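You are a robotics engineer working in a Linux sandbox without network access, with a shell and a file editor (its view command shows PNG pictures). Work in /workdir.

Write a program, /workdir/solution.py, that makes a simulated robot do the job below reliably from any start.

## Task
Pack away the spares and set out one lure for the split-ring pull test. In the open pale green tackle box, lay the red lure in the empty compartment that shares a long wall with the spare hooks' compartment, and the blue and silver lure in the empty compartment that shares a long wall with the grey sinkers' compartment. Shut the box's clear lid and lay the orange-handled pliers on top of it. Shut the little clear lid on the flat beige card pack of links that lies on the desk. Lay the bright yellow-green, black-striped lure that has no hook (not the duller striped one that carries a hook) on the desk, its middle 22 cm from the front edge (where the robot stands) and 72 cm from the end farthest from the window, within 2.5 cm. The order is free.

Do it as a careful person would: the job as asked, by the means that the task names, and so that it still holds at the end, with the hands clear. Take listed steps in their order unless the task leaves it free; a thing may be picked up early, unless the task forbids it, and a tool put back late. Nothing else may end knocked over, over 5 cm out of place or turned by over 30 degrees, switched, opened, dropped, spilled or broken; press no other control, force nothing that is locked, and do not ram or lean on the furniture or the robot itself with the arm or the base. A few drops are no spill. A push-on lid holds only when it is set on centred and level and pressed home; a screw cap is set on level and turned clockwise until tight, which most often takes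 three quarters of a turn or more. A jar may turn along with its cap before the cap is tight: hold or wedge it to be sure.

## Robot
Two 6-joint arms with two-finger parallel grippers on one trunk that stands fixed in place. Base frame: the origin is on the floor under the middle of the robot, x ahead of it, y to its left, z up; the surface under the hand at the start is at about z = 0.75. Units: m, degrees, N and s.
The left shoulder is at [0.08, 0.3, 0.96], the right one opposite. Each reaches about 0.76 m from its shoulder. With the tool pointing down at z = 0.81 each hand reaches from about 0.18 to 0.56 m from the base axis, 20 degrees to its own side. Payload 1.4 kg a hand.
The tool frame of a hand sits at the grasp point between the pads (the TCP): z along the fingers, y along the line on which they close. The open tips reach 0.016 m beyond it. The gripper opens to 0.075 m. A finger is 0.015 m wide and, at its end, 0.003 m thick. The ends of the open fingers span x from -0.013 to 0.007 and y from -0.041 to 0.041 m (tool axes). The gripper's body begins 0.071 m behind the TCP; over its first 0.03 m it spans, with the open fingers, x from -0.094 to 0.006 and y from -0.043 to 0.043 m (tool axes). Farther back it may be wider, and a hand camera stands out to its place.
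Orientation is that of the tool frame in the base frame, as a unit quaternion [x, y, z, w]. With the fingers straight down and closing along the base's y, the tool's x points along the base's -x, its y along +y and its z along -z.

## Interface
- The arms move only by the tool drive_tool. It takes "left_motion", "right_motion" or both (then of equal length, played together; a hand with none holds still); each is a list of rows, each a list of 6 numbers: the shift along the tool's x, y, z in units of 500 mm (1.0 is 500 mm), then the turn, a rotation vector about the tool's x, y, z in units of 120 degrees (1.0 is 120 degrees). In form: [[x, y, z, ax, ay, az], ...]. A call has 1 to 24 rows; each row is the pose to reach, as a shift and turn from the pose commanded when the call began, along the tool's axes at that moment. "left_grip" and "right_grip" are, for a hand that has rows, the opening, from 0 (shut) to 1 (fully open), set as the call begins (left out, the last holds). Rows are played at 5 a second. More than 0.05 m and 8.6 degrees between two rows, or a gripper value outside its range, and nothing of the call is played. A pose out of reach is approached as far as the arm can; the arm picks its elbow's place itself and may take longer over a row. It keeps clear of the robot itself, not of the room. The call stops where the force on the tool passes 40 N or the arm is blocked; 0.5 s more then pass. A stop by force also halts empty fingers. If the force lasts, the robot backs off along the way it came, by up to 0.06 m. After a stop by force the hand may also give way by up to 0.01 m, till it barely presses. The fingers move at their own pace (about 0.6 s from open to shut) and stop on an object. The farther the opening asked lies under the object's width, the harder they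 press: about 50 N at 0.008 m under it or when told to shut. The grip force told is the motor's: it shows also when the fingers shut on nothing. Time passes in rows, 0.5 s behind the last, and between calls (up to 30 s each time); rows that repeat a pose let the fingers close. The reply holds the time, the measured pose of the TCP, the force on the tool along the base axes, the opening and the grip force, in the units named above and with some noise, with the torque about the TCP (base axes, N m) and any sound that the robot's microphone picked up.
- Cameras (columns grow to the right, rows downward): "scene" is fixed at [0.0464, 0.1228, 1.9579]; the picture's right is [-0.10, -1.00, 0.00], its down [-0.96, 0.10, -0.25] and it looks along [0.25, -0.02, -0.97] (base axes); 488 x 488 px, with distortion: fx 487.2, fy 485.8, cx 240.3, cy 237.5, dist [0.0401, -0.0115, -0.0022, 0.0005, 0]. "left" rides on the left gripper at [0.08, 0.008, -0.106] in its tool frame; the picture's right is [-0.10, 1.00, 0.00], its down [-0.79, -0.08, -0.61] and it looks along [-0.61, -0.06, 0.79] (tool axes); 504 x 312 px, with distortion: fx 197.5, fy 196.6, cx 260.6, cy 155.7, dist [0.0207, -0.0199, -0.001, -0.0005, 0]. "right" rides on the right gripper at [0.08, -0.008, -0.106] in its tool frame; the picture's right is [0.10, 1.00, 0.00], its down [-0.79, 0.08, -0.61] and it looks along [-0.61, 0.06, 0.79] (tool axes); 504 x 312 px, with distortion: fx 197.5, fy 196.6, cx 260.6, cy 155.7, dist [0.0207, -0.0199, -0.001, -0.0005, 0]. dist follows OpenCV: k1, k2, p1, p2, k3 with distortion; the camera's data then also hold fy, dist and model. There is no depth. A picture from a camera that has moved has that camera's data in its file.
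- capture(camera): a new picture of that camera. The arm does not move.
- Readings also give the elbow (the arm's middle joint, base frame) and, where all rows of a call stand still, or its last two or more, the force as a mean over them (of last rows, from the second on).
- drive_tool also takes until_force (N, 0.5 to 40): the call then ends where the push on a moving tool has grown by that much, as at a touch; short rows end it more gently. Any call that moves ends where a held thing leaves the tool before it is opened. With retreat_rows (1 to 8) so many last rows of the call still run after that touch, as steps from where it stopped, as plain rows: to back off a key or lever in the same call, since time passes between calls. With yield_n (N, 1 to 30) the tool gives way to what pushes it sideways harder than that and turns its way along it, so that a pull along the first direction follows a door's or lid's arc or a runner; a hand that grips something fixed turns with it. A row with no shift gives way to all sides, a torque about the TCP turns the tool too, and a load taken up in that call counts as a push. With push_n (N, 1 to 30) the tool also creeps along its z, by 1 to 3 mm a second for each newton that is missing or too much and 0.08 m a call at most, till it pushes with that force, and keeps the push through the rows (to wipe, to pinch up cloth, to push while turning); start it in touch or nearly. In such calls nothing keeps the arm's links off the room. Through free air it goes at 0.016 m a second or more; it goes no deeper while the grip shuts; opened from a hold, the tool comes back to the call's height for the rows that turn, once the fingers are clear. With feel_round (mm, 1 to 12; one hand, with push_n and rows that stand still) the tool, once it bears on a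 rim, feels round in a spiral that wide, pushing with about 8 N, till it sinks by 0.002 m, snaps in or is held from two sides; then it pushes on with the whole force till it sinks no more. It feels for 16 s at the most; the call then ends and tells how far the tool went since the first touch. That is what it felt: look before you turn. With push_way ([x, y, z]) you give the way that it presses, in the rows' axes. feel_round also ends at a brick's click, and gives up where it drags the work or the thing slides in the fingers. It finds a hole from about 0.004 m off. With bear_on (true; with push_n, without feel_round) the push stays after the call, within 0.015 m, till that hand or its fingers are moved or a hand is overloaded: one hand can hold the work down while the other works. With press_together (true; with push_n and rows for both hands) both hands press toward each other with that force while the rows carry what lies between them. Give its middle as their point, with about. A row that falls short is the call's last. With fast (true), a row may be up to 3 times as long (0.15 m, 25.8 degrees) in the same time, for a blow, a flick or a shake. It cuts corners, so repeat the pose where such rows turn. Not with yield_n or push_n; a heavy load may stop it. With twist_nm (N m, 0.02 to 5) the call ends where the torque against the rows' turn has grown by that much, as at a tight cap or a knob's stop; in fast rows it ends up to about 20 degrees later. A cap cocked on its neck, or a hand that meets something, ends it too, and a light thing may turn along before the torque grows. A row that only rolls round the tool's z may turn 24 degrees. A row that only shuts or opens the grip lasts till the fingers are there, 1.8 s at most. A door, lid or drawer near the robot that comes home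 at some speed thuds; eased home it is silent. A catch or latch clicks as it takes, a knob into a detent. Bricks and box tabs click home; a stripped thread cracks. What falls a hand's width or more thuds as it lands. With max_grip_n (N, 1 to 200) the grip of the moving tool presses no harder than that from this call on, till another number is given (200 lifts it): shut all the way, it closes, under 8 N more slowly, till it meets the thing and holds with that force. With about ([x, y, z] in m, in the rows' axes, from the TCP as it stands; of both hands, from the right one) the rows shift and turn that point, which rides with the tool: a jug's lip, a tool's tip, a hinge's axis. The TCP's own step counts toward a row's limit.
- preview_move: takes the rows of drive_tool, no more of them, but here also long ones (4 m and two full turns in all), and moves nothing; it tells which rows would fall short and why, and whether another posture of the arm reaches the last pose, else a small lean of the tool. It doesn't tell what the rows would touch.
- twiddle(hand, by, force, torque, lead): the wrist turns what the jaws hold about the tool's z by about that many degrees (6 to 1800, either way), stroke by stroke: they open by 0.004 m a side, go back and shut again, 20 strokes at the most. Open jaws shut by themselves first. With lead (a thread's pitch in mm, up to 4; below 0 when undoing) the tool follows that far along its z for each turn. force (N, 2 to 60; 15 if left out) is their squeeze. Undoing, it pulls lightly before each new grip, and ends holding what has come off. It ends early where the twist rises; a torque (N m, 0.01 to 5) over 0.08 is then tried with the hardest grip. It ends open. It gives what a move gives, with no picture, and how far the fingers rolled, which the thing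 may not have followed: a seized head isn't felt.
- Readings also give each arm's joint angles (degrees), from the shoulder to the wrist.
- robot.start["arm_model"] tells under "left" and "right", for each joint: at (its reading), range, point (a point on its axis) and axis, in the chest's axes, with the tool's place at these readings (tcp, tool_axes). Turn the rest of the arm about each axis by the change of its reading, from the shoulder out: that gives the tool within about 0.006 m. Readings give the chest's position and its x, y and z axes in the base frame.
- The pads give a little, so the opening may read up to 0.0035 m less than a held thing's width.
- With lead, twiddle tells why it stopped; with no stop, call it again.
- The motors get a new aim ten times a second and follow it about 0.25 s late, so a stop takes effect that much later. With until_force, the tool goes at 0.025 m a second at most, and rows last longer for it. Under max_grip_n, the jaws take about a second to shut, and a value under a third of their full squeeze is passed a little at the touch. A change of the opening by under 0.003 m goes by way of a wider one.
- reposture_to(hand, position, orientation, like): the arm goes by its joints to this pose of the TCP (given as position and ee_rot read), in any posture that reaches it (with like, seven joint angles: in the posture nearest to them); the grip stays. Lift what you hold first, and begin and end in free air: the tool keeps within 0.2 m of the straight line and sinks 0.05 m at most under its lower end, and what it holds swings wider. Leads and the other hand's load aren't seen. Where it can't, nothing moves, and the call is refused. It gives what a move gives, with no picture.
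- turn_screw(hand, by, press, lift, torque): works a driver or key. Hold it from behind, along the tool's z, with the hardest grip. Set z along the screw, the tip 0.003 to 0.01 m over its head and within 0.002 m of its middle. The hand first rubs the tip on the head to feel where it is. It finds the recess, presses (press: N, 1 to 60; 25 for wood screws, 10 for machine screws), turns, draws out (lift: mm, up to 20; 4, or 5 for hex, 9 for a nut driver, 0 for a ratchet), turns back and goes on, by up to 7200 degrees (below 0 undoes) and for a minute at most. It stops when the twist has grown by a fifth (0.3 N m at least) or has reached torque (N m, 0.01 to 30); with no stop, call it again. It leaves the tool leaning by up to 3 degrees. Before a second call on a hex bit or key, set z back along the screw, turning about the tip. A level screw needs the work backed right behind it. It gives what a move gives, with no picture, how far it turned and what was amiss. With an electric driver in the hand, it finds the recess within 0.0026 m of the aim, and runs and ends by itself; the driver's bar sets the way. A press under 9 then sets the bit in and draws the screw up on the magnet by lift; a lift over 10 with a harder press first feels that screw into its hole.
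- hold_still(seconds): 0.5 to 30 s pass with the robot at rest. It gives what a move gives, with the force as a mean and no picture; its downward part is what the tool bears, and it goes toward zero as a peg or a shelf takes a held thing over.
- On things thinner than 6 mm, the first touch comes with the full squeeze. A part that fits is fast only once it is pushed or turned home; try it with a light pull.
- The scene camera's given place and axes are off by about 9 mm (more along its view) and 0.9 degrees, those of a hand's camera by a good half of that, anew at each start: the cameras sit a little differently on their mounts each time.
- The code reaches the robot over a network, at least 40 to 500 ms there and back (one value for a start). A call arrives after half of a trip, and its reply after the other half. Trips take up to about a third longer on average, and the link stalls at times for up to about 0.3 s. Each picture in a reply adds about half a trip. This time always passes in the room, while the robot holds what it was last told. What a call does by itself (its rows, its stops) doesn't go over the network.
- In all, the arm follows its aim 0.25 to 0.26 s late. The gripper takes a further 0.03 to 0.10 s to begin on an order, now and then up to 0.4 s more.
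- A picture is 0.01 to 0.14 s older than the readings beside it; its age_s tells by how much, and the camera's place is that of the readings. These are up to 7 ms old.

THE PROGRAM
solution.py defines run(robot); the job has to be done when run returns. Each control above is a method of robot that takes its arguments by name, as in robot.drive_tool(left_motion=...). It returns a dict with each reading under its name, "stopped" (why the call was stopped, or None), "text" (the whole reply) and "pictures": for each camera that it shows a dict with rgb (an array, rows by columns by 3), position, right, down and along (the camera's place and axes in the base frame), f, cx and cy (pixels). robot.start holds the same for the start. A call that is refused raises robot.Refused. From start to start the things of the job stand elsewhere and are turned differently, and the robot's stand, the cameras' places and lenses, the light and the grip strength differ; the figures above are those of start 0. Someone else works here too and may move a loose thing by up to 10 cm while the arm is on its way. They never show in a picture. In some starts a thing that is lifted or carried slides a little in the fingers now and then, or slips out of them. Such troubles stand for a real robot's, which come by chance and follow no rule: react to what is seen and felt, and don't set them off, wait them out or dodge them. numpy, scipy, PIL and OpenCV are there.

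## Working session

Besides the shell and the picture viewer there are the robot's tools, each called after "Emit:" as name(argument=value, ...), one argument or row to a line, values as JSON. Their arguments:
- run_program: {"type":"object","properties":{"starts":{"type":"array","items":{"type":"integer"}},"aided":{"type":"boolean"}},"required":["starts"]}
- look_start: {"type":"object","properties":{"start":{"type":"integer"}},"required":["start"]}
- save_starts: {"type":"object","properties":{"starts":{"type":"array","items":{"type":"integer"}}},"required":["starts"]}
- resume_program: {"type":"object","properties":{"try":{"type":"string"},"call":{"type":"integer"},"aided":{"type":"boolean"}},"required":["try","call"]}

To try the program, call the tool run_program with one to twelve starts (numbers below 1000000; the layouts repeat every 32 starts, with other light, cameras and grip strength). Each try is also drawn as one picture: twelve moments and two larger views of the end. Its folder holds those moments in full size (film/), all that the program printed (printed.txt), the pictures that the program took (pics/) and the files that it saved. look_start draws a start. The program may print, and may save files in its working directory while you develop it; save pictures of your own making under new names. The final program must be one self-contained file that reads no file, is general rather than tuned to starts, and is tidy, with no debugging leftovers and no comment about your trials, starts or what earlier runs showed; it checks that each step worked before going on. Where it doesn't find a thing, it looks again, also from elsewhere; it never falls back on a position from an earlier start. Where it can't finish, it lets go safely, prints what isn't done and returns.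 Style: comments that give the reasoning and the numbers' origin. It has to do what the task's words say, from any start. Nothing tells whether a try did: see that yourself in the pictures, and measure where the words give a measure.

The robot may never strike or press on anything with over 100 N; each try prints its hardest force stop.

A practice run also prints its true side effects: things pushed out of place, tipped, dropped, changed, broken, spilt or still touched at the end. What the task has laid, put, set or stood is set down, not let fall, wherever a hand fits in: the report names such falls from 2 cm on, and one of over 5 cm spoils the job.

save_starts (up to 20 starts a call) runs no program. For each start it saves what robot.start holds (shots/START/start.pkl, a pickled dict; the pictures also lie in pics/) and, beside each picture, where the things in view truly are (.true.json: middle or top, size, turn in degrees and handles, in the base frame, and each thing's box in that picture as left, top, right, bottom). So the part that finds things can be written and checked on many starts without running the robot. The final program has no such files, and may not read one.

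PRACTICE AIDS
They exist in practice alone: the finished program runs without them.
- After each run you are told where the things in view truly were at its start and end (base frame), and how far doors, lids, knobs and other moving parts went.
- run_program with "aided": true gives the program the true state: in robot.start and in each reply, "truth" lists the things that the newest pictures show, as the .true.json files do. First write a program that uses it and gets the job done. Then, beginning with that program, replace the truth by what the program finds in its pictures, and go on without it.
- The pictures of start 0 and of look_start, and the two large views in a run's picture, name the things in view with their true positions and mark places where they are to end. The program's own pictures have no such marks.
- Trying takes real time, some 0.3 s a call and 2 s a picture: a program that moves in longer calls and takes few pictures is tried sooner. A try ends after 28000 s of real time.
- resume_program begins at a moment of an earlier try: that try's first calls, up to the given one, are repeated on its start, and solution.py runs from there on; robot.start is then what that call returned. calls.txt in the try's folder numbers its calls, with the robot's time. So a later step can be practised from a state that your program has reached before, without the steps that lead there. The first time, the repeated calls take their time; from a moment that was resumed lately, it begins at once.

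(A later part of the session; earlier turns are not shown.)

Emit:
run_program(
  starts=[16,19,20,21,22,23],
  aided=true,
)

```text
start 16: the program ran to its end; ended at 426 s after 130 calls; force stops 0; side effects: none; picture: runs/014_start16/film.png
truly, at the start (base frame, m): red lure middle [0.36, 0.0, 0.756], turned -69.0 degrees; back left tackle box compartment top [0.484, -0.131, 0.753], turned -90.0 degrees; blue lure middle [0.402, -0.385, 0.756], turned 94.0 degrees; back right tackle box compartment top [0.484, -0.229, 0.753], turned -90.0 degrees; tackle box lid middle [0.528, -0.18, 0.858], turned to 95.0 degrees (shut 0.0, open 115.0); link pack lid middle [0.46, 0.247, 0.782], turned to 100.0 degrees (shut 0.0, open 170.0); pliers middle [0.534, 0.025, 0.758], turned -112.0 degrees; tackle box middle [0.449, -0.18, 0.768], turned -90.0 degrees; lime lure middle [0.373, 0.15, 0.756], turned -90.0 degrees; desk front top [0.435, 0.02, 0.75], turned -90.0 degrees; large sinker middle [0.402, -0.252, 0.765], turned -90.0 degrees; middle sinker middle [0.425, -0.23, 0.764], turned -90.0 degrees; small link pack middle [0.45, 0.25, 0.754], turned -90.0 degrees; small sinker middle [0.405, -0.205, 0.762], turned -90.0 degrees; tackle box catch middle [0.526, -0.18, 0.931], turned to -0.0 degrees (shut 0.0, open 30.0); treble hook middle [0.421, -0.145, 0.76], turned -110.0 degrees
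truly, at the end (base frame, m): red lure middle [0.493, -0.127, 0.759], turned -90.0 degrees; blue lure middle [0.494, -0.229, 0.759], turned -72.0 degrees; back right tackle box compartment top [0.484, -0.229, 0.753], turned -90.0 degrees; tackle box lid middle [0.45, -0.18, 0.788], turned to -0.0 degrees (shut 0.0, open 115.0); link pack lid middle [0.493, 0.246, 0.76], turned to -0.0 degrees (shut 0.0, open 170.0); pliers middle [0.443, -0.172, 0.797], turned -91.0 degrees; tackle box middle [0.45, -0.18, 0.768], turned -90.0 degrees; lime lure middle [0.523, 0.122, 0.756], turned 89.0 degrees; desk front top [0.435, 0.02, 0.75], turned -90.0 degrees; laptop charger middle [0.375, 0.84, 0.8], turned -90.0 degrees; large sinker middle [0.402, -0.252, 0.765], turned -90.0 degrees
truly, parts that move: tackle box lid turns from 0 (shut) to 115 (open) degrees: 95 at the start, -0 to 110.2 on the way, -0 at the end; link pack lid turns from 0 (shut) to 170 (open) degrees: 100 at the start, -0 to 100 on the way, -0 at the end; tackle box catch turns from 0 (shut) to 30 (open) degrees: -0 at the start, -0 to 6.4 on the way, -0 at the end; scale hook turns from -100 (shut) to 100 (open) degrees: -0.1 at the start, -0.1 to -0.1 on the way, -0.1 at the end; battery lid turns from 0 (shut) to 120 (open) degrees: -0 at the start, -0 to -0 on the way, -0 at the end; scale unit button slides from 0 (shut) to 2 (open) mm: -0 at the start, -0 to -0 on the way, -0 at the end; scale zero button slides from 0 (shut) to 2 (open) mm: -0 at the start, -0 to -0 on the way, -0 at the end; scale power button slides from 0 (shut) to 2 (open) mm: -0 at the start, -0 to -0 on the way, -0 at the end

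start 19: the program crashed; ended at 257 s after 93 calls; force stops 0; side effects: pliers was let fall 3 cm into its place; picture: runs/014_start19/film.png
truly, at the start (base frame, m): red lure middle [0.412, 0.038, 0.756], turned -90.0 degrees; back left tackle box compartment top [0.47, -0.062, 0.753], turned -10.0 degrees; blue lure middle [0.462, -0.286, 0.756], turned 147.0 degrees; back right tackle box compartment top [0.566, -0.079, 0.753], turned -10.0 degrees; tackle box lid middle [0.526, -0.027, 0.858], turned to 95.0 degrees (shut 0.0, open 115.0); link pack lid middle [0.51, 0.297, 0.782], turned to 100.0 degrees (shut 0.0, open 170.0); pliers middle [0.564, 0.109, 0.758], turned -79.0 degrees; tackle box middle [0.512, -0.105, 0.768], turned -10.0 degrees; lime lure middle [0.44, 0.187, 0.756], turned -90.0 degrees; desk front top [0.485, 0.07, 0.75], turned -90.0 degrees; small link pack middle [0.5, 0.3, 0.754], turned -90.0 degrees; large sinker middle [0.574, -0.164, 0.765], turned -10.0 degrees; middle sinker middle [0.557, -0.138, 0.764], turned -10.0 degrees; tackle box catch middle [0.526, -0.029, 0.931], turned to -0.0 degrees (shut 0.0, open 30.0); scale hook middle [0.681, 0.067, 0.757], turned to -0.1 degrees (shut -100.0, open 100.0); shad lure middle [0.784, 0.281, 0.757], turned -99.0 degrees
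truly, at the end (base frame, m): red lure middle [0.473, -0.056, 0.759], turned 170.0 degrees; back left tackle box compartment top [0.47, -0.062, 0.753], turned -11.0 degrees; blue lure middle [0.574, -0.077, 0.759], turned 177.0 degrees; back right tackle box compartment top [0.566, -0.08, 0.753], turned -11.0 degrees; tackle box lid middle [0.512, -0.105, 0.788], turned to -0.0 degrees (shut 0.0, open 115.0); link pack lid middle [0.51, 0.297, 0.782], turned to 100.0 degrees (shut 0.0, open 170.0); pliers middle [0.544, 0.107, 0.758], turned -63.0 degrees; tackle box middle [0.512, -0.105, 0.768], turned -11.0 degrees; lime lure middle [0.44, 0.187, 0.756], turned -90.0 degrees; desk front top [0.485, 0.07, 0.75], turned -90.0 degrees; scale hook middle [0.681, 0.067, 0.757], turned to -0.1 degrees (shut -100.0, open 100.0); battery lid middle [0.75, 0.066, 0.778], turned to -0.0 degrees (shut 0.0, open 120.0); small link pack middle [0.5, 0.3, 0.754], turned -90.0 degrees; scale power button middle [0.799, 0.083, 0.78], slid to -0.0 (shut 0.0, open 0.002); scale zero button middle [0.798, 0.065, 0.78], slid to -0.0 (shut 0.0, open 0.002); scale unit button middle [0.798, 0.048, 0.78], slid to -0.0 (shut 0.0, open 0.002)
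truly, parts that move: tackle box lid turns from 0 (shut) to 115 (open) degrees: 95 at the start, -0 to 95.3 on the way, -0 at the end; link pack lid turns from 0 (shut) to 170 (open) degrees: 100 at the start, 100 to 100 on the way, 100 at the end; tackle box catch turns from 0 (shut) to 30 (open) degrees: -0 at the start, -0 to 4.8 on the way, -0 at the end; scale hook turns from -100 (shut) to 100 (open) degrees: -0.1 at the start, -0.1 to -0.1 on the way, -0.1 at the end; battery lid turns from 0 (shut) to 120 (open) degrees: -0 at the start, -0 to -0 on the way, -0 at the end; scale power button slides from 0 (shut) to 2 (open) mm: -0 at the start, -0 to -0 on the way, -0 at the end; scale unit button slides from 0 (shut) to 2 (open) mm: -0 at the start, -0 to -0 on the way, -0 at the end; load stem slides from -1 (shut) to 6 (open) mm: -0 at the start, -0 to -0 on the way, -0 at the end
Traceback (most recent call last):
  File "solution.py", line 2163, in run
    try: _run(_SPY[0])
         ~~~~^^^^^^^^^
  File "solution.py", line 2031, in run
    if all(need in done for need in needs.get(step, [])) and job.attempt(step[1]):
                                                             ~~~~~~~~~~~^^^^^^^^^
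  File "solution.py", line 2081, in new
    return old(*a,**k)
  File "solution.py", line 1741, in attempt
    step()
    ~~~~^^
  File "solution.py", line 1976, in lay_pliers
    self.bring(PLIERS, site, lambda pliers: np.all(
    ~~~~~~~~~~^^^^^^^^^^^^^^^^^^^^^^^^^^^^^^^^^^^^^
  File "solution.py", line 1870, in bring
    self.lay(arm, site_now if stop is None else lambda: stop)
    ~~~~~~~~^^^^^^^^^^^^^^^^^^^^^^^^^^^^^^^^^^^^^^^^^^^^^^^^^
  File "solution.py", line 1834, in lay
    arm.travel(laying_stroke(arm.chain, arm.hold, site, *laying).hover, self.blocks())
    ~~~~~~~~~~^^^^^^^^^^^^^^^^^^^^^^^^^^^^^^^^^^^^^^^^^^^^^^^^^^^^^^^^^^^^^^^^^^^^^^^^
  File "solution.py", line 2071, in new
    r=old(*a,**k)
  File "solution.py", line 1423, in travel
    self.follow(route, 0.2 if self.hold is None else 0.12, trims)
    ~~~~~~~~~~~^^^^^^^^^^^^^^^^^^^^^^^^^^^^^^^^^^^^^^^^^^^^^^^^^^
  File "solution.py", line 2158, in _follow2
    return _follow(self,postures,speed,*a,**k)
  File "solution.py", line 1384, in follow
    p = np.vstack([self.aim[0], p + trim[..., :3]])
                                ~~^~~~~~~~~~~~~~~
ValueError: operands could not be broadcast together with shapes (2,3) (35,3)

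start 20: the program crashed; ended at 123 s after 41 calls; force stops 0; side effects: none; picture: runs/014_start20/film.png
truly, at the start (base frame, m): red lure middle [0.366, 0.052, 0.756], turned 93.0 degrees; back left tackle box compartment top [0.456, -0.121, 0.753], turned -110.0 degrees; blue lure middle [0.408, -0.333, 0.756], turned 4.0 degrees; back right tackle box compartment top [0.422, -0.213, 0.753], turned -110.0 degrees; tackle box lid middle [0.481, -0.182, 0.858], turned to 95.0 degrees (shut 0.0, open 115.0); link pack lid middle [0.46, 0.297, 0.782], turned to 100.0 degrees (shut 0.0, open 170.0); pliers middle [0.564, 0.147, 0.758], turned 44.0 degrees; tackle box middle [0.406, -0.155, 0.768], turned -110.0 degrees; lime lure middle [0.413, 0.178, 0.756], turned -90.0 degrees; desk front top [0.435, 0.07, 0.75], turned -90.0 degrees; small link pack middle [0.45, 0.3, 0.754], turned -90.0 degrees; large sinker middle [0.337, -0.206, 0.765], turned -110.0 degrees; middle sinker middle [0.366, -0.193, 0.764], turned -110.0 degrees; small sinker middle [0.356, -0.163, 0.762], turned -110.0 degrees; tackle box catch middle [0.478, -0.181, 0.931], turned to -0.0 degrees (shut 0.0, open 30.0); treble hook middle [0.392, -0.112, 0.76], turned -130.0 degrees
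truly, at the end (base frame, m): red lure middle [0.412, 0.006, 0.756], turned 73.0 degrees; back left tackle box compartment top [0.456, -0.121, 0.753], turned -110.0 degrees; blue lure middle [0.408, -0.333, 0.756], turned 4.0 degrees; back right tackle box compartment top [0.422, -0.213, 0.753], turned -110.0 degrees; tackle box lid middle [0.481, -0.182, 0.858], turned to 95.0 degrees (shut 0.0, open 115.0); link pack lid middle [0.46, 0.297, 0.782], turned to 100.0 degrees (shut 0.0, open 170.0); pliers middle [0.564, 0.147, 0.758], turned 44.0 degrees; tackle box middle [0.406, -0.155, 0.768], turned -110.0 degrees; lime lure middle [0.413, 0.178, 0.756], turned -90.0 degrees; desk front top [0.435, 0.07, 0.75], turned -90.0 degrees; treble hook middle [0.395, -0.076, 0.76], turned -100.0 degrees; treble hook middle [0.392, -0.112, 0.76], turned -130.0 degrees; middle sinker middle [0.366, -0.193, 0.764], turned -110.0 degrees; large sinker middle [0.337, -0.206, 0.765], turned -110.0 degrees; tackle box catch middle [0.478, -0.181, 0.931], turned to -0.0 degrees (shut 0.0, open 30.0); scale hook middle [0.631, 0.067, 0.757], turned to -0.1 degrees (shut -100.0, open 100.0)
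truly, parts that move: tackle box lid turns from 0 (shut) to 115 (open) degrees: 95 at the start, 95 to 95 on the way, 95 at the end; link pack lid turns from 0 (shut) to 170 (open) degrees: 100 at the start, 100 to 100 on the way, 100 at the end; tackle box catch turns from 0 (shut) to 30 (open) degrees: -0 at the start, -0 to -0 on the way, -0 at the end; scale hook turns from -100 (shut) to 100 (open) degrees: -0.1 at the start, -0.1 to -0.1 on the way, -0.1 at the end; battery lid turns from 0 (shut) to 120 (open) degrees: -0 at the start, -0 to -0 on the way, -0 at the end; scale power button slides from 0 (shut) to 2 (open) mm: -0 at the start, -0 to -0 on the way, -0 at the end; scale zero button slides from 0 (shut) to 2 (open) mm: -0 at the start, -0 to -0 on the way, -0 at the end; link pack catch turns from 0 (shut) to 30 (open) degrees: -0 at the start, -0 to -0 on the way, -0 at the end
Traceback (most recent call last):
  File "solution.py", line 2163, in run
    try: _run(_SPY[0])
         ~~~~^^^^^^^^^
  File "solution.py", line 2031, in run
    if all(need in done for need in needs.get(step, [])) and job.attempt(step[1]):
                                                             ~~~~~~~~~~~^^^^^^^^^
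  File "solution.py", line 2081, in new
    return old(*a,**k)
  File "solution.py", line 1741, in attempt
    step()
    ~~~~^^
  File "solution.py", line 1953, in pack_red_lure
    self.pack_lure(RED, "hooks")
    ~~~~~~~~~~~~~~^^^^^^^^^^^^^^
  File "solution.py", line 1950, in pack_lure
    self.bring(kind, site, is_there)
    ~~~~~~~~~~^^^^^^^^^^^^^^^^^^^^^^
  File "solution.py", line 1870, in bring
    self.lay(arm, site_now if stop is None else lambda: stop)
    ~~~~~~~~^^^^^^^^^^^^^^^^^^^^^^^^^^^^^^^^^^^^^^^^^^^^^^^^^
  File "solution.py", line 1834, in lay
    arm.travel(laying_stroke(arm.chain, arm.hold, site, *laying).hover, self.blocks())
    ~~~~~~~~~~^^^^^^^^^^^^^^^^^^^^^^^^^^^^^^^^^^^^^^^^^^^^^^^^^^^^^^^^^^^^^^^^^^^^^^^^
  File "solution.py", line 2071, in new
    r=old(*a,**k)
  File "solution.py", line 1423, in travel
    self.follow(route, 0.2 if self.hold is None else 0.12, trims)
    ~~~~~~~~~~~^^^^^^^^^^^^^^^^^^^^^^^^^^^^^^^^^^^^^^^^^^^^^^^^^^
  File "solution.py", line 2158, in _follow2
    return _follow(self,postures,speed,*a,**k)
  File "solution.py", line 1384, in follow
    p = np.vstack([self.aim[0], p + trim[..., :3]])
                                ~~^~~~~~~~~~~~~~~
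ValueError: operands could not be broadcast together with shapes (2,3) (35,3)

start 21: the program crashed; ended at 159 s after 55 calls; force stops 0; side effects: none; picture: runs/014_start21/film.png
truly, at the start (base frame, m): red lure middle [0.402, 0.033, 0.756], turned -173.0 degrees; back left tackle box compartment top [0.439, -0.116, 0.753], turned 10.0 degrees; blue lure middle [0.451, -0.418, 0.756], turned 88.0 degrees; back right tackle box compartment top [0.535, -0.099, 0.753], turned 10.0 degrees; tackle box lid middle [0.479, -0.064, 0.858], turned to 95.0 degrees (shut 0.0, open 115.0); link pack lid middle [0.51, 0.247, 0.782], turned to 100.0 degrees (shut 0.0, open 170.0); pliers middle [0.558, 0.093, 0.758], turned -7.0 degrees; tackle box middle [0.493, -0.142, 0.768], turned 10.0 degrees; lime lure middle [0.438, 0.119, 0.756], turned -90.0 degrees; desk front top [0.485, 0.02, 0.75], turned -90.0 degrees; treble hook middle [0.431, -0.191, 0.76], turned 20.0 degrees; small link pack middle [0.5, 0.25, 0.754], turned -90.0 degrees; small sinker middle [0.526, -0.181, 0.762], turned 10.0 degrees; middle sinker middle [0.547, -0.157, 0.764], turned 10.0 degrees; large sinker middle [0.572, -0.175, 0.765], turned 10.0 degrees; tackle box catch middle [0.479, -0.066, 0.931], turned to -0.0 degrees (shut 0.0, open 30.0)
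truly, at the end (base frame, m): red lure middle [0.447, -0.11, 0.759], turned -171.0 degrees; back left tackle box compartment top [0.439, -0.116, 0.753], turned 10.0 degrees; blue lure middle [0.447, -0.326, 0.755], turned 60.0 degrees; back right tackle box compartment top [0.535, -0.099, 0.753], turned 10.0 degrees; tackle box lid middle [0.479, -0.064, 0.858], turned to 95.0 degrees (shut 0.0, open 115.0); link pack lid middle [0.51, 0.247, 0.782], turned to 100.0 degrees (shut 0.0, open 170.0); pliers middle [0.558, 0.093, 0.758], turned -7.0 degrees; tackle box middle [0.493, -0.142, 0.768], turned 10.0 degrees; lime lure middle [0.438, 0.119, 0.756], turned -90.0 degrees; desk front top [0.485, 0.02, 0.75], turned -90.0 degrees; large sinker middle [0.573, -0.175, 0.765], turned 10.0 degrees; middle sinker middle [0.547, -0.157, 0.764], turned 10.0 degrees; tackle box catch middle [0.479, -0.066, 0.931], turned to -0.0 degrees (shut 0.0, open 30.0); laptop charger middle [0.425, 0.84, 0.8], turned -90.0 degrees; scale hook middle [0.681, 0.017, 0.757], turned to -0.1 degrees (shut -100.0, open 100.0); mouse pad middle [0.859, -0.144, 0.751], turned -90.0 degrees
truly, parts that move: tackle box lid turns from 0 (shut) to 115 (open) degrees: 95 at the start, 95 to 95 on the way, 95 at the end; link pack lid turns from 0 (shut) to 170 (open) degrees: 100 at the start, 100 to 100 on the way, 100 at the end; tackle box catch turns from 0 (shut) to 30 (open) degrees: -0 at the start, -0 to -0 on the way, -0 at the end; scale hook turns from -100 (shut) to 100 (open) degrees: -0.1 at the start, -0.1 to -0.1 on the way, -0.1 at the end; battery lid turns from 0 (shut) to 120 (open) degrees: -0 at the start, -0 to -0 on the way, -0 at the end; scale unit button slides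 from 0 (shut) to 2 (open) mm: -0 at the start, -0 to -0 on the way, -0 at the end
Traceback (most recent call last):
  File "solution.py", line 2163, in run
    try: _run(_SPY[0])
         ~~~~^^^^^^^^^
  File "solution.py", line 2031, in run
    if all(need in done for need in needs.get(step, [])) and job.attempt(step[1]):
                                                             ~~~~~~~~~~~^^^^^^^^^
  File "solution.py", line 2081, in new
    return old(*a,**k)
  File "solution.py", line 1741, in attempt
    step()
    ~~~~^^
  File "solution.py", line 1956, in pack_blue_lure
    self.pack_lure(BLUE, "sinkers")
    ~~~~~~~~~~~~~~^^^^^^^^^^^^^^^^^
  File "solution.py", line 1950, in pack_lure
    self.bring(kind, site, is_there)
    ~~~~~~~~~~^^^^^^^^^^^^^^^^^^^^^^
  File "solution.py", line 1870, in bring
    self.lay(arm, site_now if stop is None else lambda: stop)
    ~~~~~~~~^^^^^^^^^^^^^^^^^^^^^^^^^^^^^^^^^^^^^^^^^^^^^^^^^
  File "solution.py", line 1834, in lay
    arm.travel(laying_stroke(arm.chain, arm.hold, site, *laying).hover, self.blocks())
    ~~~~~~~~~~^^^^^^^^^^^^^^^^^^^^^^^^^^^^^^^^^^^^^^^^^^^^^^^^^^^^^^^^^^^^^^^^^^^^^^^^
  File "solution.py", line 2071, in new
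    r=old(*a,**k)
  File "solution.py", line 1423, in travel
    self.follow(route, 0.2 if self.hold is None else 0.12, trims)
    ~~~~~~~~~~~^^^^^^^^^^^^^^^^^^^^^^^^^^^^^^^^^^^^^^^^^^^^^^^^^^
  File "solution.py", line 2158, in _follow2
    return _follow(self,postures,speed,*a,**k)
  File "solution.py", line 1384, in follow
    p = np.vstack([self.aim[0], p + trim[..., :3]])
                                ~~^~~~~~~~~~~~~~~
ValueError: operands could not be broadcast together with shapes (2,3) (35,3)

start 22: the program crashed; ended at 301 s after 104 calls; force stops 0; side effects: pliers was let fall 5 cm into its place; picture: runs/014_start22/film.png
truly, at the start (base frame, m): red lure middle [0.3, 0.129, 0.756], turned 5.0 degrees; back left tackle box compartment top [0.394, 0.015, 0.753], turned -69.0 degrees; blue lure middle [0.346, -0.305, 0.756], turned 105.0 degrees; back right tackle box compartment top [0.429, -0.077, 0.753], turned -69.0 degrees; tackle box lid middle [0.453, -0.015, 0.858], turned to 95.0 degrees (shut 0.0, open 115.0); link pack lid middle [0.41, 0.347, 0.782], turned to 100.0 degrees (shut 0.0, open 170.0); pliers middle [0.415, 0.194, 0.758], turned -102.0 degrees; tackle box middle [0.379, -0.043, 0.768], turned -69.0 degrees; lime lure middle [0.34, 0.228, 0.756], turned -90.0 degrees; desk front top [0.385, 0.12, 0.75], turned -90.0 degrees; link pack catch middle [0.41, 0.347, 0.801], turned to -0.0 degrees (shut 0.0, open 30.0); small link pack middle [0.4, 0.35, 0.754], turned -90.0 degrees; large sinker middle [0.361, -0.127, 0.765], turned -69.0 degrees; middle sinker middle [0.374, -0.099, 0.764], turned -69.0 degrees; small sinker middle [0.347, -0.082, 0.762], turned -69.0 degrees; scale hook middle [0.581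, 0.117, 0.757], turned to -0.1 degrees (shut -100.0, open 100.0)
truly, at the end (base frame, m): red lure middle [0.401, 0.013, 0.759], turned -68.0 degrees; blue lure middle [0.433, -0.069, 0.759], turned -76.0 degrees; back right tackle box compartment top [0.429, -0.078, 0.753], turned -68.0 degrees; tackle box lid middle [0.379, -0.045, 0.788], turned to -0.0 degrees (shut 0.0, open 115.0); link pack lid middle [0.41, 0.347, 0.782], turned to 100.0 degrees (shut 0.0, open 170.0); pliers middle [0.392, -0.017, 0.797], turned 125.0 degrees; tackle box middle [0.379, -0.045, 0.768], turned -68.0 degrees; lime lure middle [0.34, 0.228, 0.756], turned -90.0 degrees; desk front top [0.385, 0.12, 0.75], turned -90.0 degrees; treble hook middle [0.318, 0.006, 0.76], turned -59.0 degrees; large sinker middle [0.361, -0.13, 0.765], turned -68.0 degrees; scale hook middle [0.581, 0.117, 0.757], turned to -0.1 degrees (shut -100.0, open 100.0); scale ring middle [0.607, 0.116, 0.764], turned to 15.1 degrees (shut -100.0, open 100.0); load stem middle [0.618, 0.116, 0.764], slid to -0.0 (shut -0.001, open 0.006); battery lid catch middle [0.636, 0.101, 0.778], turned to -0.0 degrees (shut 0.0, open 30.0); battery lid middle [0.65, 0.116, 0.778], turned to -0.0 degrees (shut 0.0, open 120.0)
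truly, parts that move: tackle box lid turns from 0 (shut) to 115 (open) degrees: 95 at the start, -0 to 115 on the way, -0 at the end; link pack lid turns from 0 (shut) to 170 (open) degrees: 100 at the start, 100 to 100 on the way, 100 at the end; link pack catch turns from 0 (shut) to 30 (open) degrees: -0 at the start, -0 to -0 on the way, -0 at the end; scale hook turns from -100 (shut) to 100 (open) degrees: -0.1 at the start, -0.1 to -0.1 on the way, -0.1 at the end; tackle box catch turns from 0 (shut) to 30 (open) degrees: -0 at the start, -0 to 5.9 on the way, -0 at the end; battery lid turns from 0 (shut) to 120 (open) degrees: -0 at the start, -0 to -0 on the way, -0 at the end; scale power button slides from 0 (shut) to 2 (open) mm: -0 at the start, -0 to -0 on the way, -0 at the end; battery lid catch turns from 0 (shut) to 30 (open) degrees: -0 at the start, -0 to -0 on the way, -0 at the end
Traceback (most recent call last):
  File "solution.py", line 2163, in run
    try: _run(_SPY[0])
         ~~~~^^^^^^^^^
  File "solution.py", line 2031, in run
    if all(need in done for need in needs.get(step, [])) and job.attempt(step[1]):
                                                             ~~~~~~~~~~~^^^^^^^^^
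  File "solution.py", line 2081, in new
    return old(*a,**k)
  File "solution.py", line 1741, in attempt
    step()
    ~~~~^^
  File "solution.py", line 1976, in lay_pliers
    self.bring(PLIERS, site, lambda pliers: np.all(
    ~~~~~~~~~~^^^^^^^^^^^^^^^^^^^^^^^^^^^^^^^^^^^^^
  File "solution.py", line 1870, in bring
    self.lay(arm, site_now if stop is None else lambda: stop)
    ~~~~~~~~^^^^^^^^^^^^^^^^^^^^^^^^^^^^^^^^^^^^^^^^^^^^^^^^^
  File "solution.py", line 1834, in lay
    arm.travel(laying_stroke(arm.chain, arm.hold, site, *laying).hover, self.blocks())
    ~~~~~~~~~~^^^^^^^^^^^^^^^^^^^^^^^^^^^^^^^^^^^^^^^^^^^^^^^^^^^^^^^^^^^^^^^^^^^^^^^^
  File "solution.py", line 2071, in new
    r=old(*a,**k)
  File "solution.py", line 1423, in travel
    self.follow(route, 0.2 if self.hold is None else 0.12, trims)
    ~~~~~~~~~~~^^^^^^^^^^^^^^^^^^^^^^^^^^^^^^^^^^^^^^^^^^^^^^^^^^
  File "solution.py", line 2158, in _follow2
    return _follow(self,postures,speed,*a,**k)
  File "solution.py", line 1384, in follow
    p = np.vstack([self.aim[0], p + trim[..., :3]])
                                ~~^~~~~~~~~~~~~~~
ValueError: operands could not be broadcast together with shapes (2,3) (35,3)

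start 23: the program crashed; ended at 143 s after 44 calls; force stops 0; side effects: lure red on the floor; lure red was dropped, not set down; picture: runs/014_start23/film.png
truly, at the start (base frame, m): red lure middle [0.397, -0.012, 0.756], turned 52.0 degrees; back left tackle box compartment top [0.446, -0.12, 0.753], turned -3.0 degrees; blue lure middle [0.431, -0.293, 0.756], turned 133.0 degrees; back right tackle box compartment top [0.544, -0.126, 0.753], turned -3.0 degrees; tackle box lid middle [0.498, -0.079, 0.858], turned to 95.0 degrees (shut 0.0, open 115.0); link pack lid middle [0.51, 0.247, 0.782], turned to 100.0 degrees (shut 0.0, open 170.0); pliers middle [0.572, -0.012, 0.758], turned 23.0 degrees; tackle box middle [0.493, -0.158, 0.768], turned -3.0 degrees; lime lure middle [0.439, 0.151, 0.756], turned -90.0 degrees; desk front top [0.485, 0.02, 0.75], turned -90.0 degrees; treble hook middle [0.421, -0.191, 0.76], turned 7.0 degrees; small link pack middle [0.5, 0.25, 0.754], turned -90.0 degrees; middle sinker middle [0.541, -0.185, 0.764], turned -3.0 degrees; large sinker middle [0.562, -0.209, 0.765], turned -3.0 degrees; tackle box catch middle [0.497, -0.081, 0.931], turned to -0.0 degrees (shut 0.0, open 30.0); shad lure middle [0.784, 0.231, 0.757], turned -99.0 degrees
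truly, at the end (base frame, m): red lure middle [0.36, -0.132, 0.006], turned -123.0 degrees; back left tackle box compartment top [0.446, -0.12, 0.753], turned -3.0 degrees; blue lure middle [0.431, -0.293, 0.756], turned 133.0 degrees; back right tackle box compartment top [0.544, -0.126, 0.753], turned -3.0 degrees; tackle box lid middle [0.498, -0.079, 0.858], turned to 95.0 degrees (shut 0.0, open 115.0); link pack lid middle [0.51, 0.247, 0.782], turned to 100.0 degrees (shut 0.0, open 170.0); pliers middle [0.572, -0.012, 0.758], turned 23.0 degrees; tackle box middle [0.493, -0.158, 0.768], turned -3.0 degrees; lime lure middle [0.439, 0.151, 0.756], turned -90.0 degrees; desk front top [0.485, 0.02, 0.75], turned -90.0 degrees; treble hook middle [0.421, -0.191, 0.76], turned 7.0 degrees; middle sinker middle [0.541, -0.185, 0.764], turned -3.0 degrees; large sinker middle [0.562, -0.209, 0.765], turned -3.0 degrees; laptop charger middle [0.425, 0.84, 0.8], turned -90.0 degrees; scale hook middle [0.681, 0.017, 0.757], turned to -0.1 degrees (shut -100.0, open 100.0); small link pack middle [0.5, 0.25, 0.754], turned -90.0 degrees
truly, parts that move: tackle box lid turns from 0 (shut) to 115 (open) degrees: 95 at the start, 95 to 95 on the way, 95 at the end; link pack lid turns from 0 (shut) to 170 (open) degrees: 100 at the start, 100 to 100 on the way, 100 at the end; tackle box catch turns from 0 (shut) to 30 (open) degrees: -0 at the start, -0 to -0 on the way, -0 at the end; scale hook turns from -100 (shut) to 100 (open) degrees: -0.1 at the start, -0.1 to -0.1 on the way, -0.1 at the end; battery lid turns from 0 (shut) to 120 (open) degrees: -0 at the start, -0 to -0 on the way, -0 at the end; scale ring turns from -100 (shut) to 100 (open) degrees: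 15.1 at the start, 15.1 to 15.1 on the way, 15.1 at the end; battery lid catch turns from 0 (shut) to 30 (open) degrees: -0 at the start, -0 to -0 on the way, -0 at the end
Traceback (most recent call last):
  File "solution.py", line 2163, in run
    try: _run(_SPY[0])
         ~~~~^^^^^^^^^
  File "solution.py", line 2031, in run
    if all(need in done for need in needs.get(step, [])) and job.attempt(step[1]):
                                                             ~~~~~~~~~~~^^^^^^^^^
  File "solution.py", line 2081, in new
    return old(*a,**k)
  File "solution.py", line 1741, in attempt
    step()
    ~~~~^^
  File "solution.py", line 1953, in pack_red_lure
    self.pack_lure(RED, "hooks")
    ~~~~~~~~~~~~~~^^^^^^^^^^^^^^
  File "solution.py", line 1950, in pack_lure
    self.bring(kind, site, is_there)
    ~~~~~~~~~~^^^^^^^^^^^^^^^^^^^^^^
  File "solution.py", line 1870, in bring
    self.lay(arm, site_now if stop is None else lambda: stop)
    ~~~~~~~~^^^^^^^^^^^^^^^^^^^^^^^^^^^^^^^^^^^^^^^^^^^^^^^^^
  File "solution.py", line 1834, in lay
    arm.travel(laying_stroke(arm.chain, arm.hold, site, *laying).hover, self.blocks())
    ~~~~~~~~~~^^^^^^^^^^^^^^^^^^^^^^^^^^^^^^^^^^^^^^^^^^^^^^^^^^^^^^^^^^^^^^^^^^^^^^^^
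  File "solution.py", line 2071, in new
    r=old(*a,**k)
  File "solution.py", line 1423, in travel
    self.follow(route, 0.2 if self.hold is None else 0.12, trims)
    ~~~~~~~~~~~^^^^^^^^^^^^^^^^^^^^^^^^^^^^^^^^^^^^^^^^^^^^^^^^^^
  File "solution.py", line 2158, in _follow2
    return _follow(self,postures,speed,*a,**k)
  File "solution.py", line 1384, in follow
    p = np.vstack([self.aim[0], p + trim[..., :3]])
                                ~~^~~~~~~~~~~~~~~
ValueError: operands could not be broadcast together with shapes (2,3) (35,3)
```

```bash
cd /workdir && grep -h "FAULT slip" runs/014_*/log.txt | cut -c1-80; awk '{ $1=""; print }' runs/014_start23/log.txt | sed -n '/pack_red/,/Traceback/p' | grep -vE "jaws|look" | cut -c1-140; grep -n "RAISED\|least_unmoved" src/*.py | wc -l
```

```text
 433 c91  t254  FAULT slip at 10 (543.4 112.7 808.1)
 214 c39  t118  FAULT slip at 21 (412.3 -2.0 818.9)
 280 c53  t154  FAULT slip at 13 (473.6 -354.8 808.3)
 499 c102 t298  FAULT slip at 32 (377.6 -27.9 857.4)
 245 c42  t138  FAULT slip at 23 (346.2 -76.8 935.4)
 c32 t103 ===== pack_red_lure
 c32 t103 best_grasp 0.43 ('right', '(52.0)', '0.9', '(0.6 0.8)', '(0.0)')
 c32 t103 best_grasp 0.43 ('right', '(52.0)', '0.9', '(0.6 0.8)', '(0.0)')
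 c32 t103 plan_move red lure right None
 c33 t116 travel right (394.3 -3.9 821.5) miss (0.4 -1.7 -2.6) (-0.0 0.3 -0.1) o 52.1
 c34 t116 spot red lure (397.3 2.3 755.5) (52.4) -truth (0.3 14.3 -0.5) (0.4) 0.88
 c35 t120 glide right (393.8 -3.1 791.5) miss (-2.2 -2.4 -4.9) (-0.5 0.8 -0.5) F [-0.4, 0.2, 1.5] o 52.1
 c36 t120 spot red lure (397.1 2.9 755.5) (52.5) -truth (0.1 14.9 -0.5) (0.5) 0.88
 c37 t123 glide right (393.5 -2.3 776.5) miss (0.5 2.9 2.9) (0.6 -0.5 -0.2) F [-3.4, -2.8, 0.3] o 52.1
 c38 t125 glide right (393.5 -2.1 766.5) miss (-1.9 -0.9 -3.6) (-0.2 0.3 0.2) F [0.9, 1.6, 2.0] o 52.1
 c41 t132 glide right (393.7 -3.0 821.5) miss (1.4 3.3 4.2) (1.1 -0.7 0.2) F [0.0, -0.5, -2.8] o 27.0
 c41 t132 take True opening 27.0 (2.4 0.0 14.3)
 c41 t132 plan_laying 0.51 0.8 (-0.1 0.9 12.6) (2.7 6.5) 0.9
 c42 t138 FAULT slip at 23 (346.2 -76.8 935.4)
 c43 t140 call drive_tool ['heard: thud, thud, thud']
 c44 t143 Traceback (most recent call last):
 "solution.py", line 1953, in pack_red_lure
 "hooks")

 "solution.py", line 1950, in pack_lure
 site, is_there)

 "solution.py", line 1870, in bring
 site_now if stop is None else lambda: stop)

 "solution.py", line 1834, in lay
 arm.hold, site, *laying).hover, self.blocks())

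 "solution.py", line 2071, in new

 "solution.py", line 1423, in travel
 0.2 if self.hold is None else 0.12, trims)

 "solution.py", line 2158, in _follow2
 _follow(self,postures,speed,*a,**k)
 "solution.py", line 1384, in follow
 = np.vstack([self.aim[0], p + trim[..., :3]])

 operands could not be broadcast together with shapes (2,3) (35,3)

8
```

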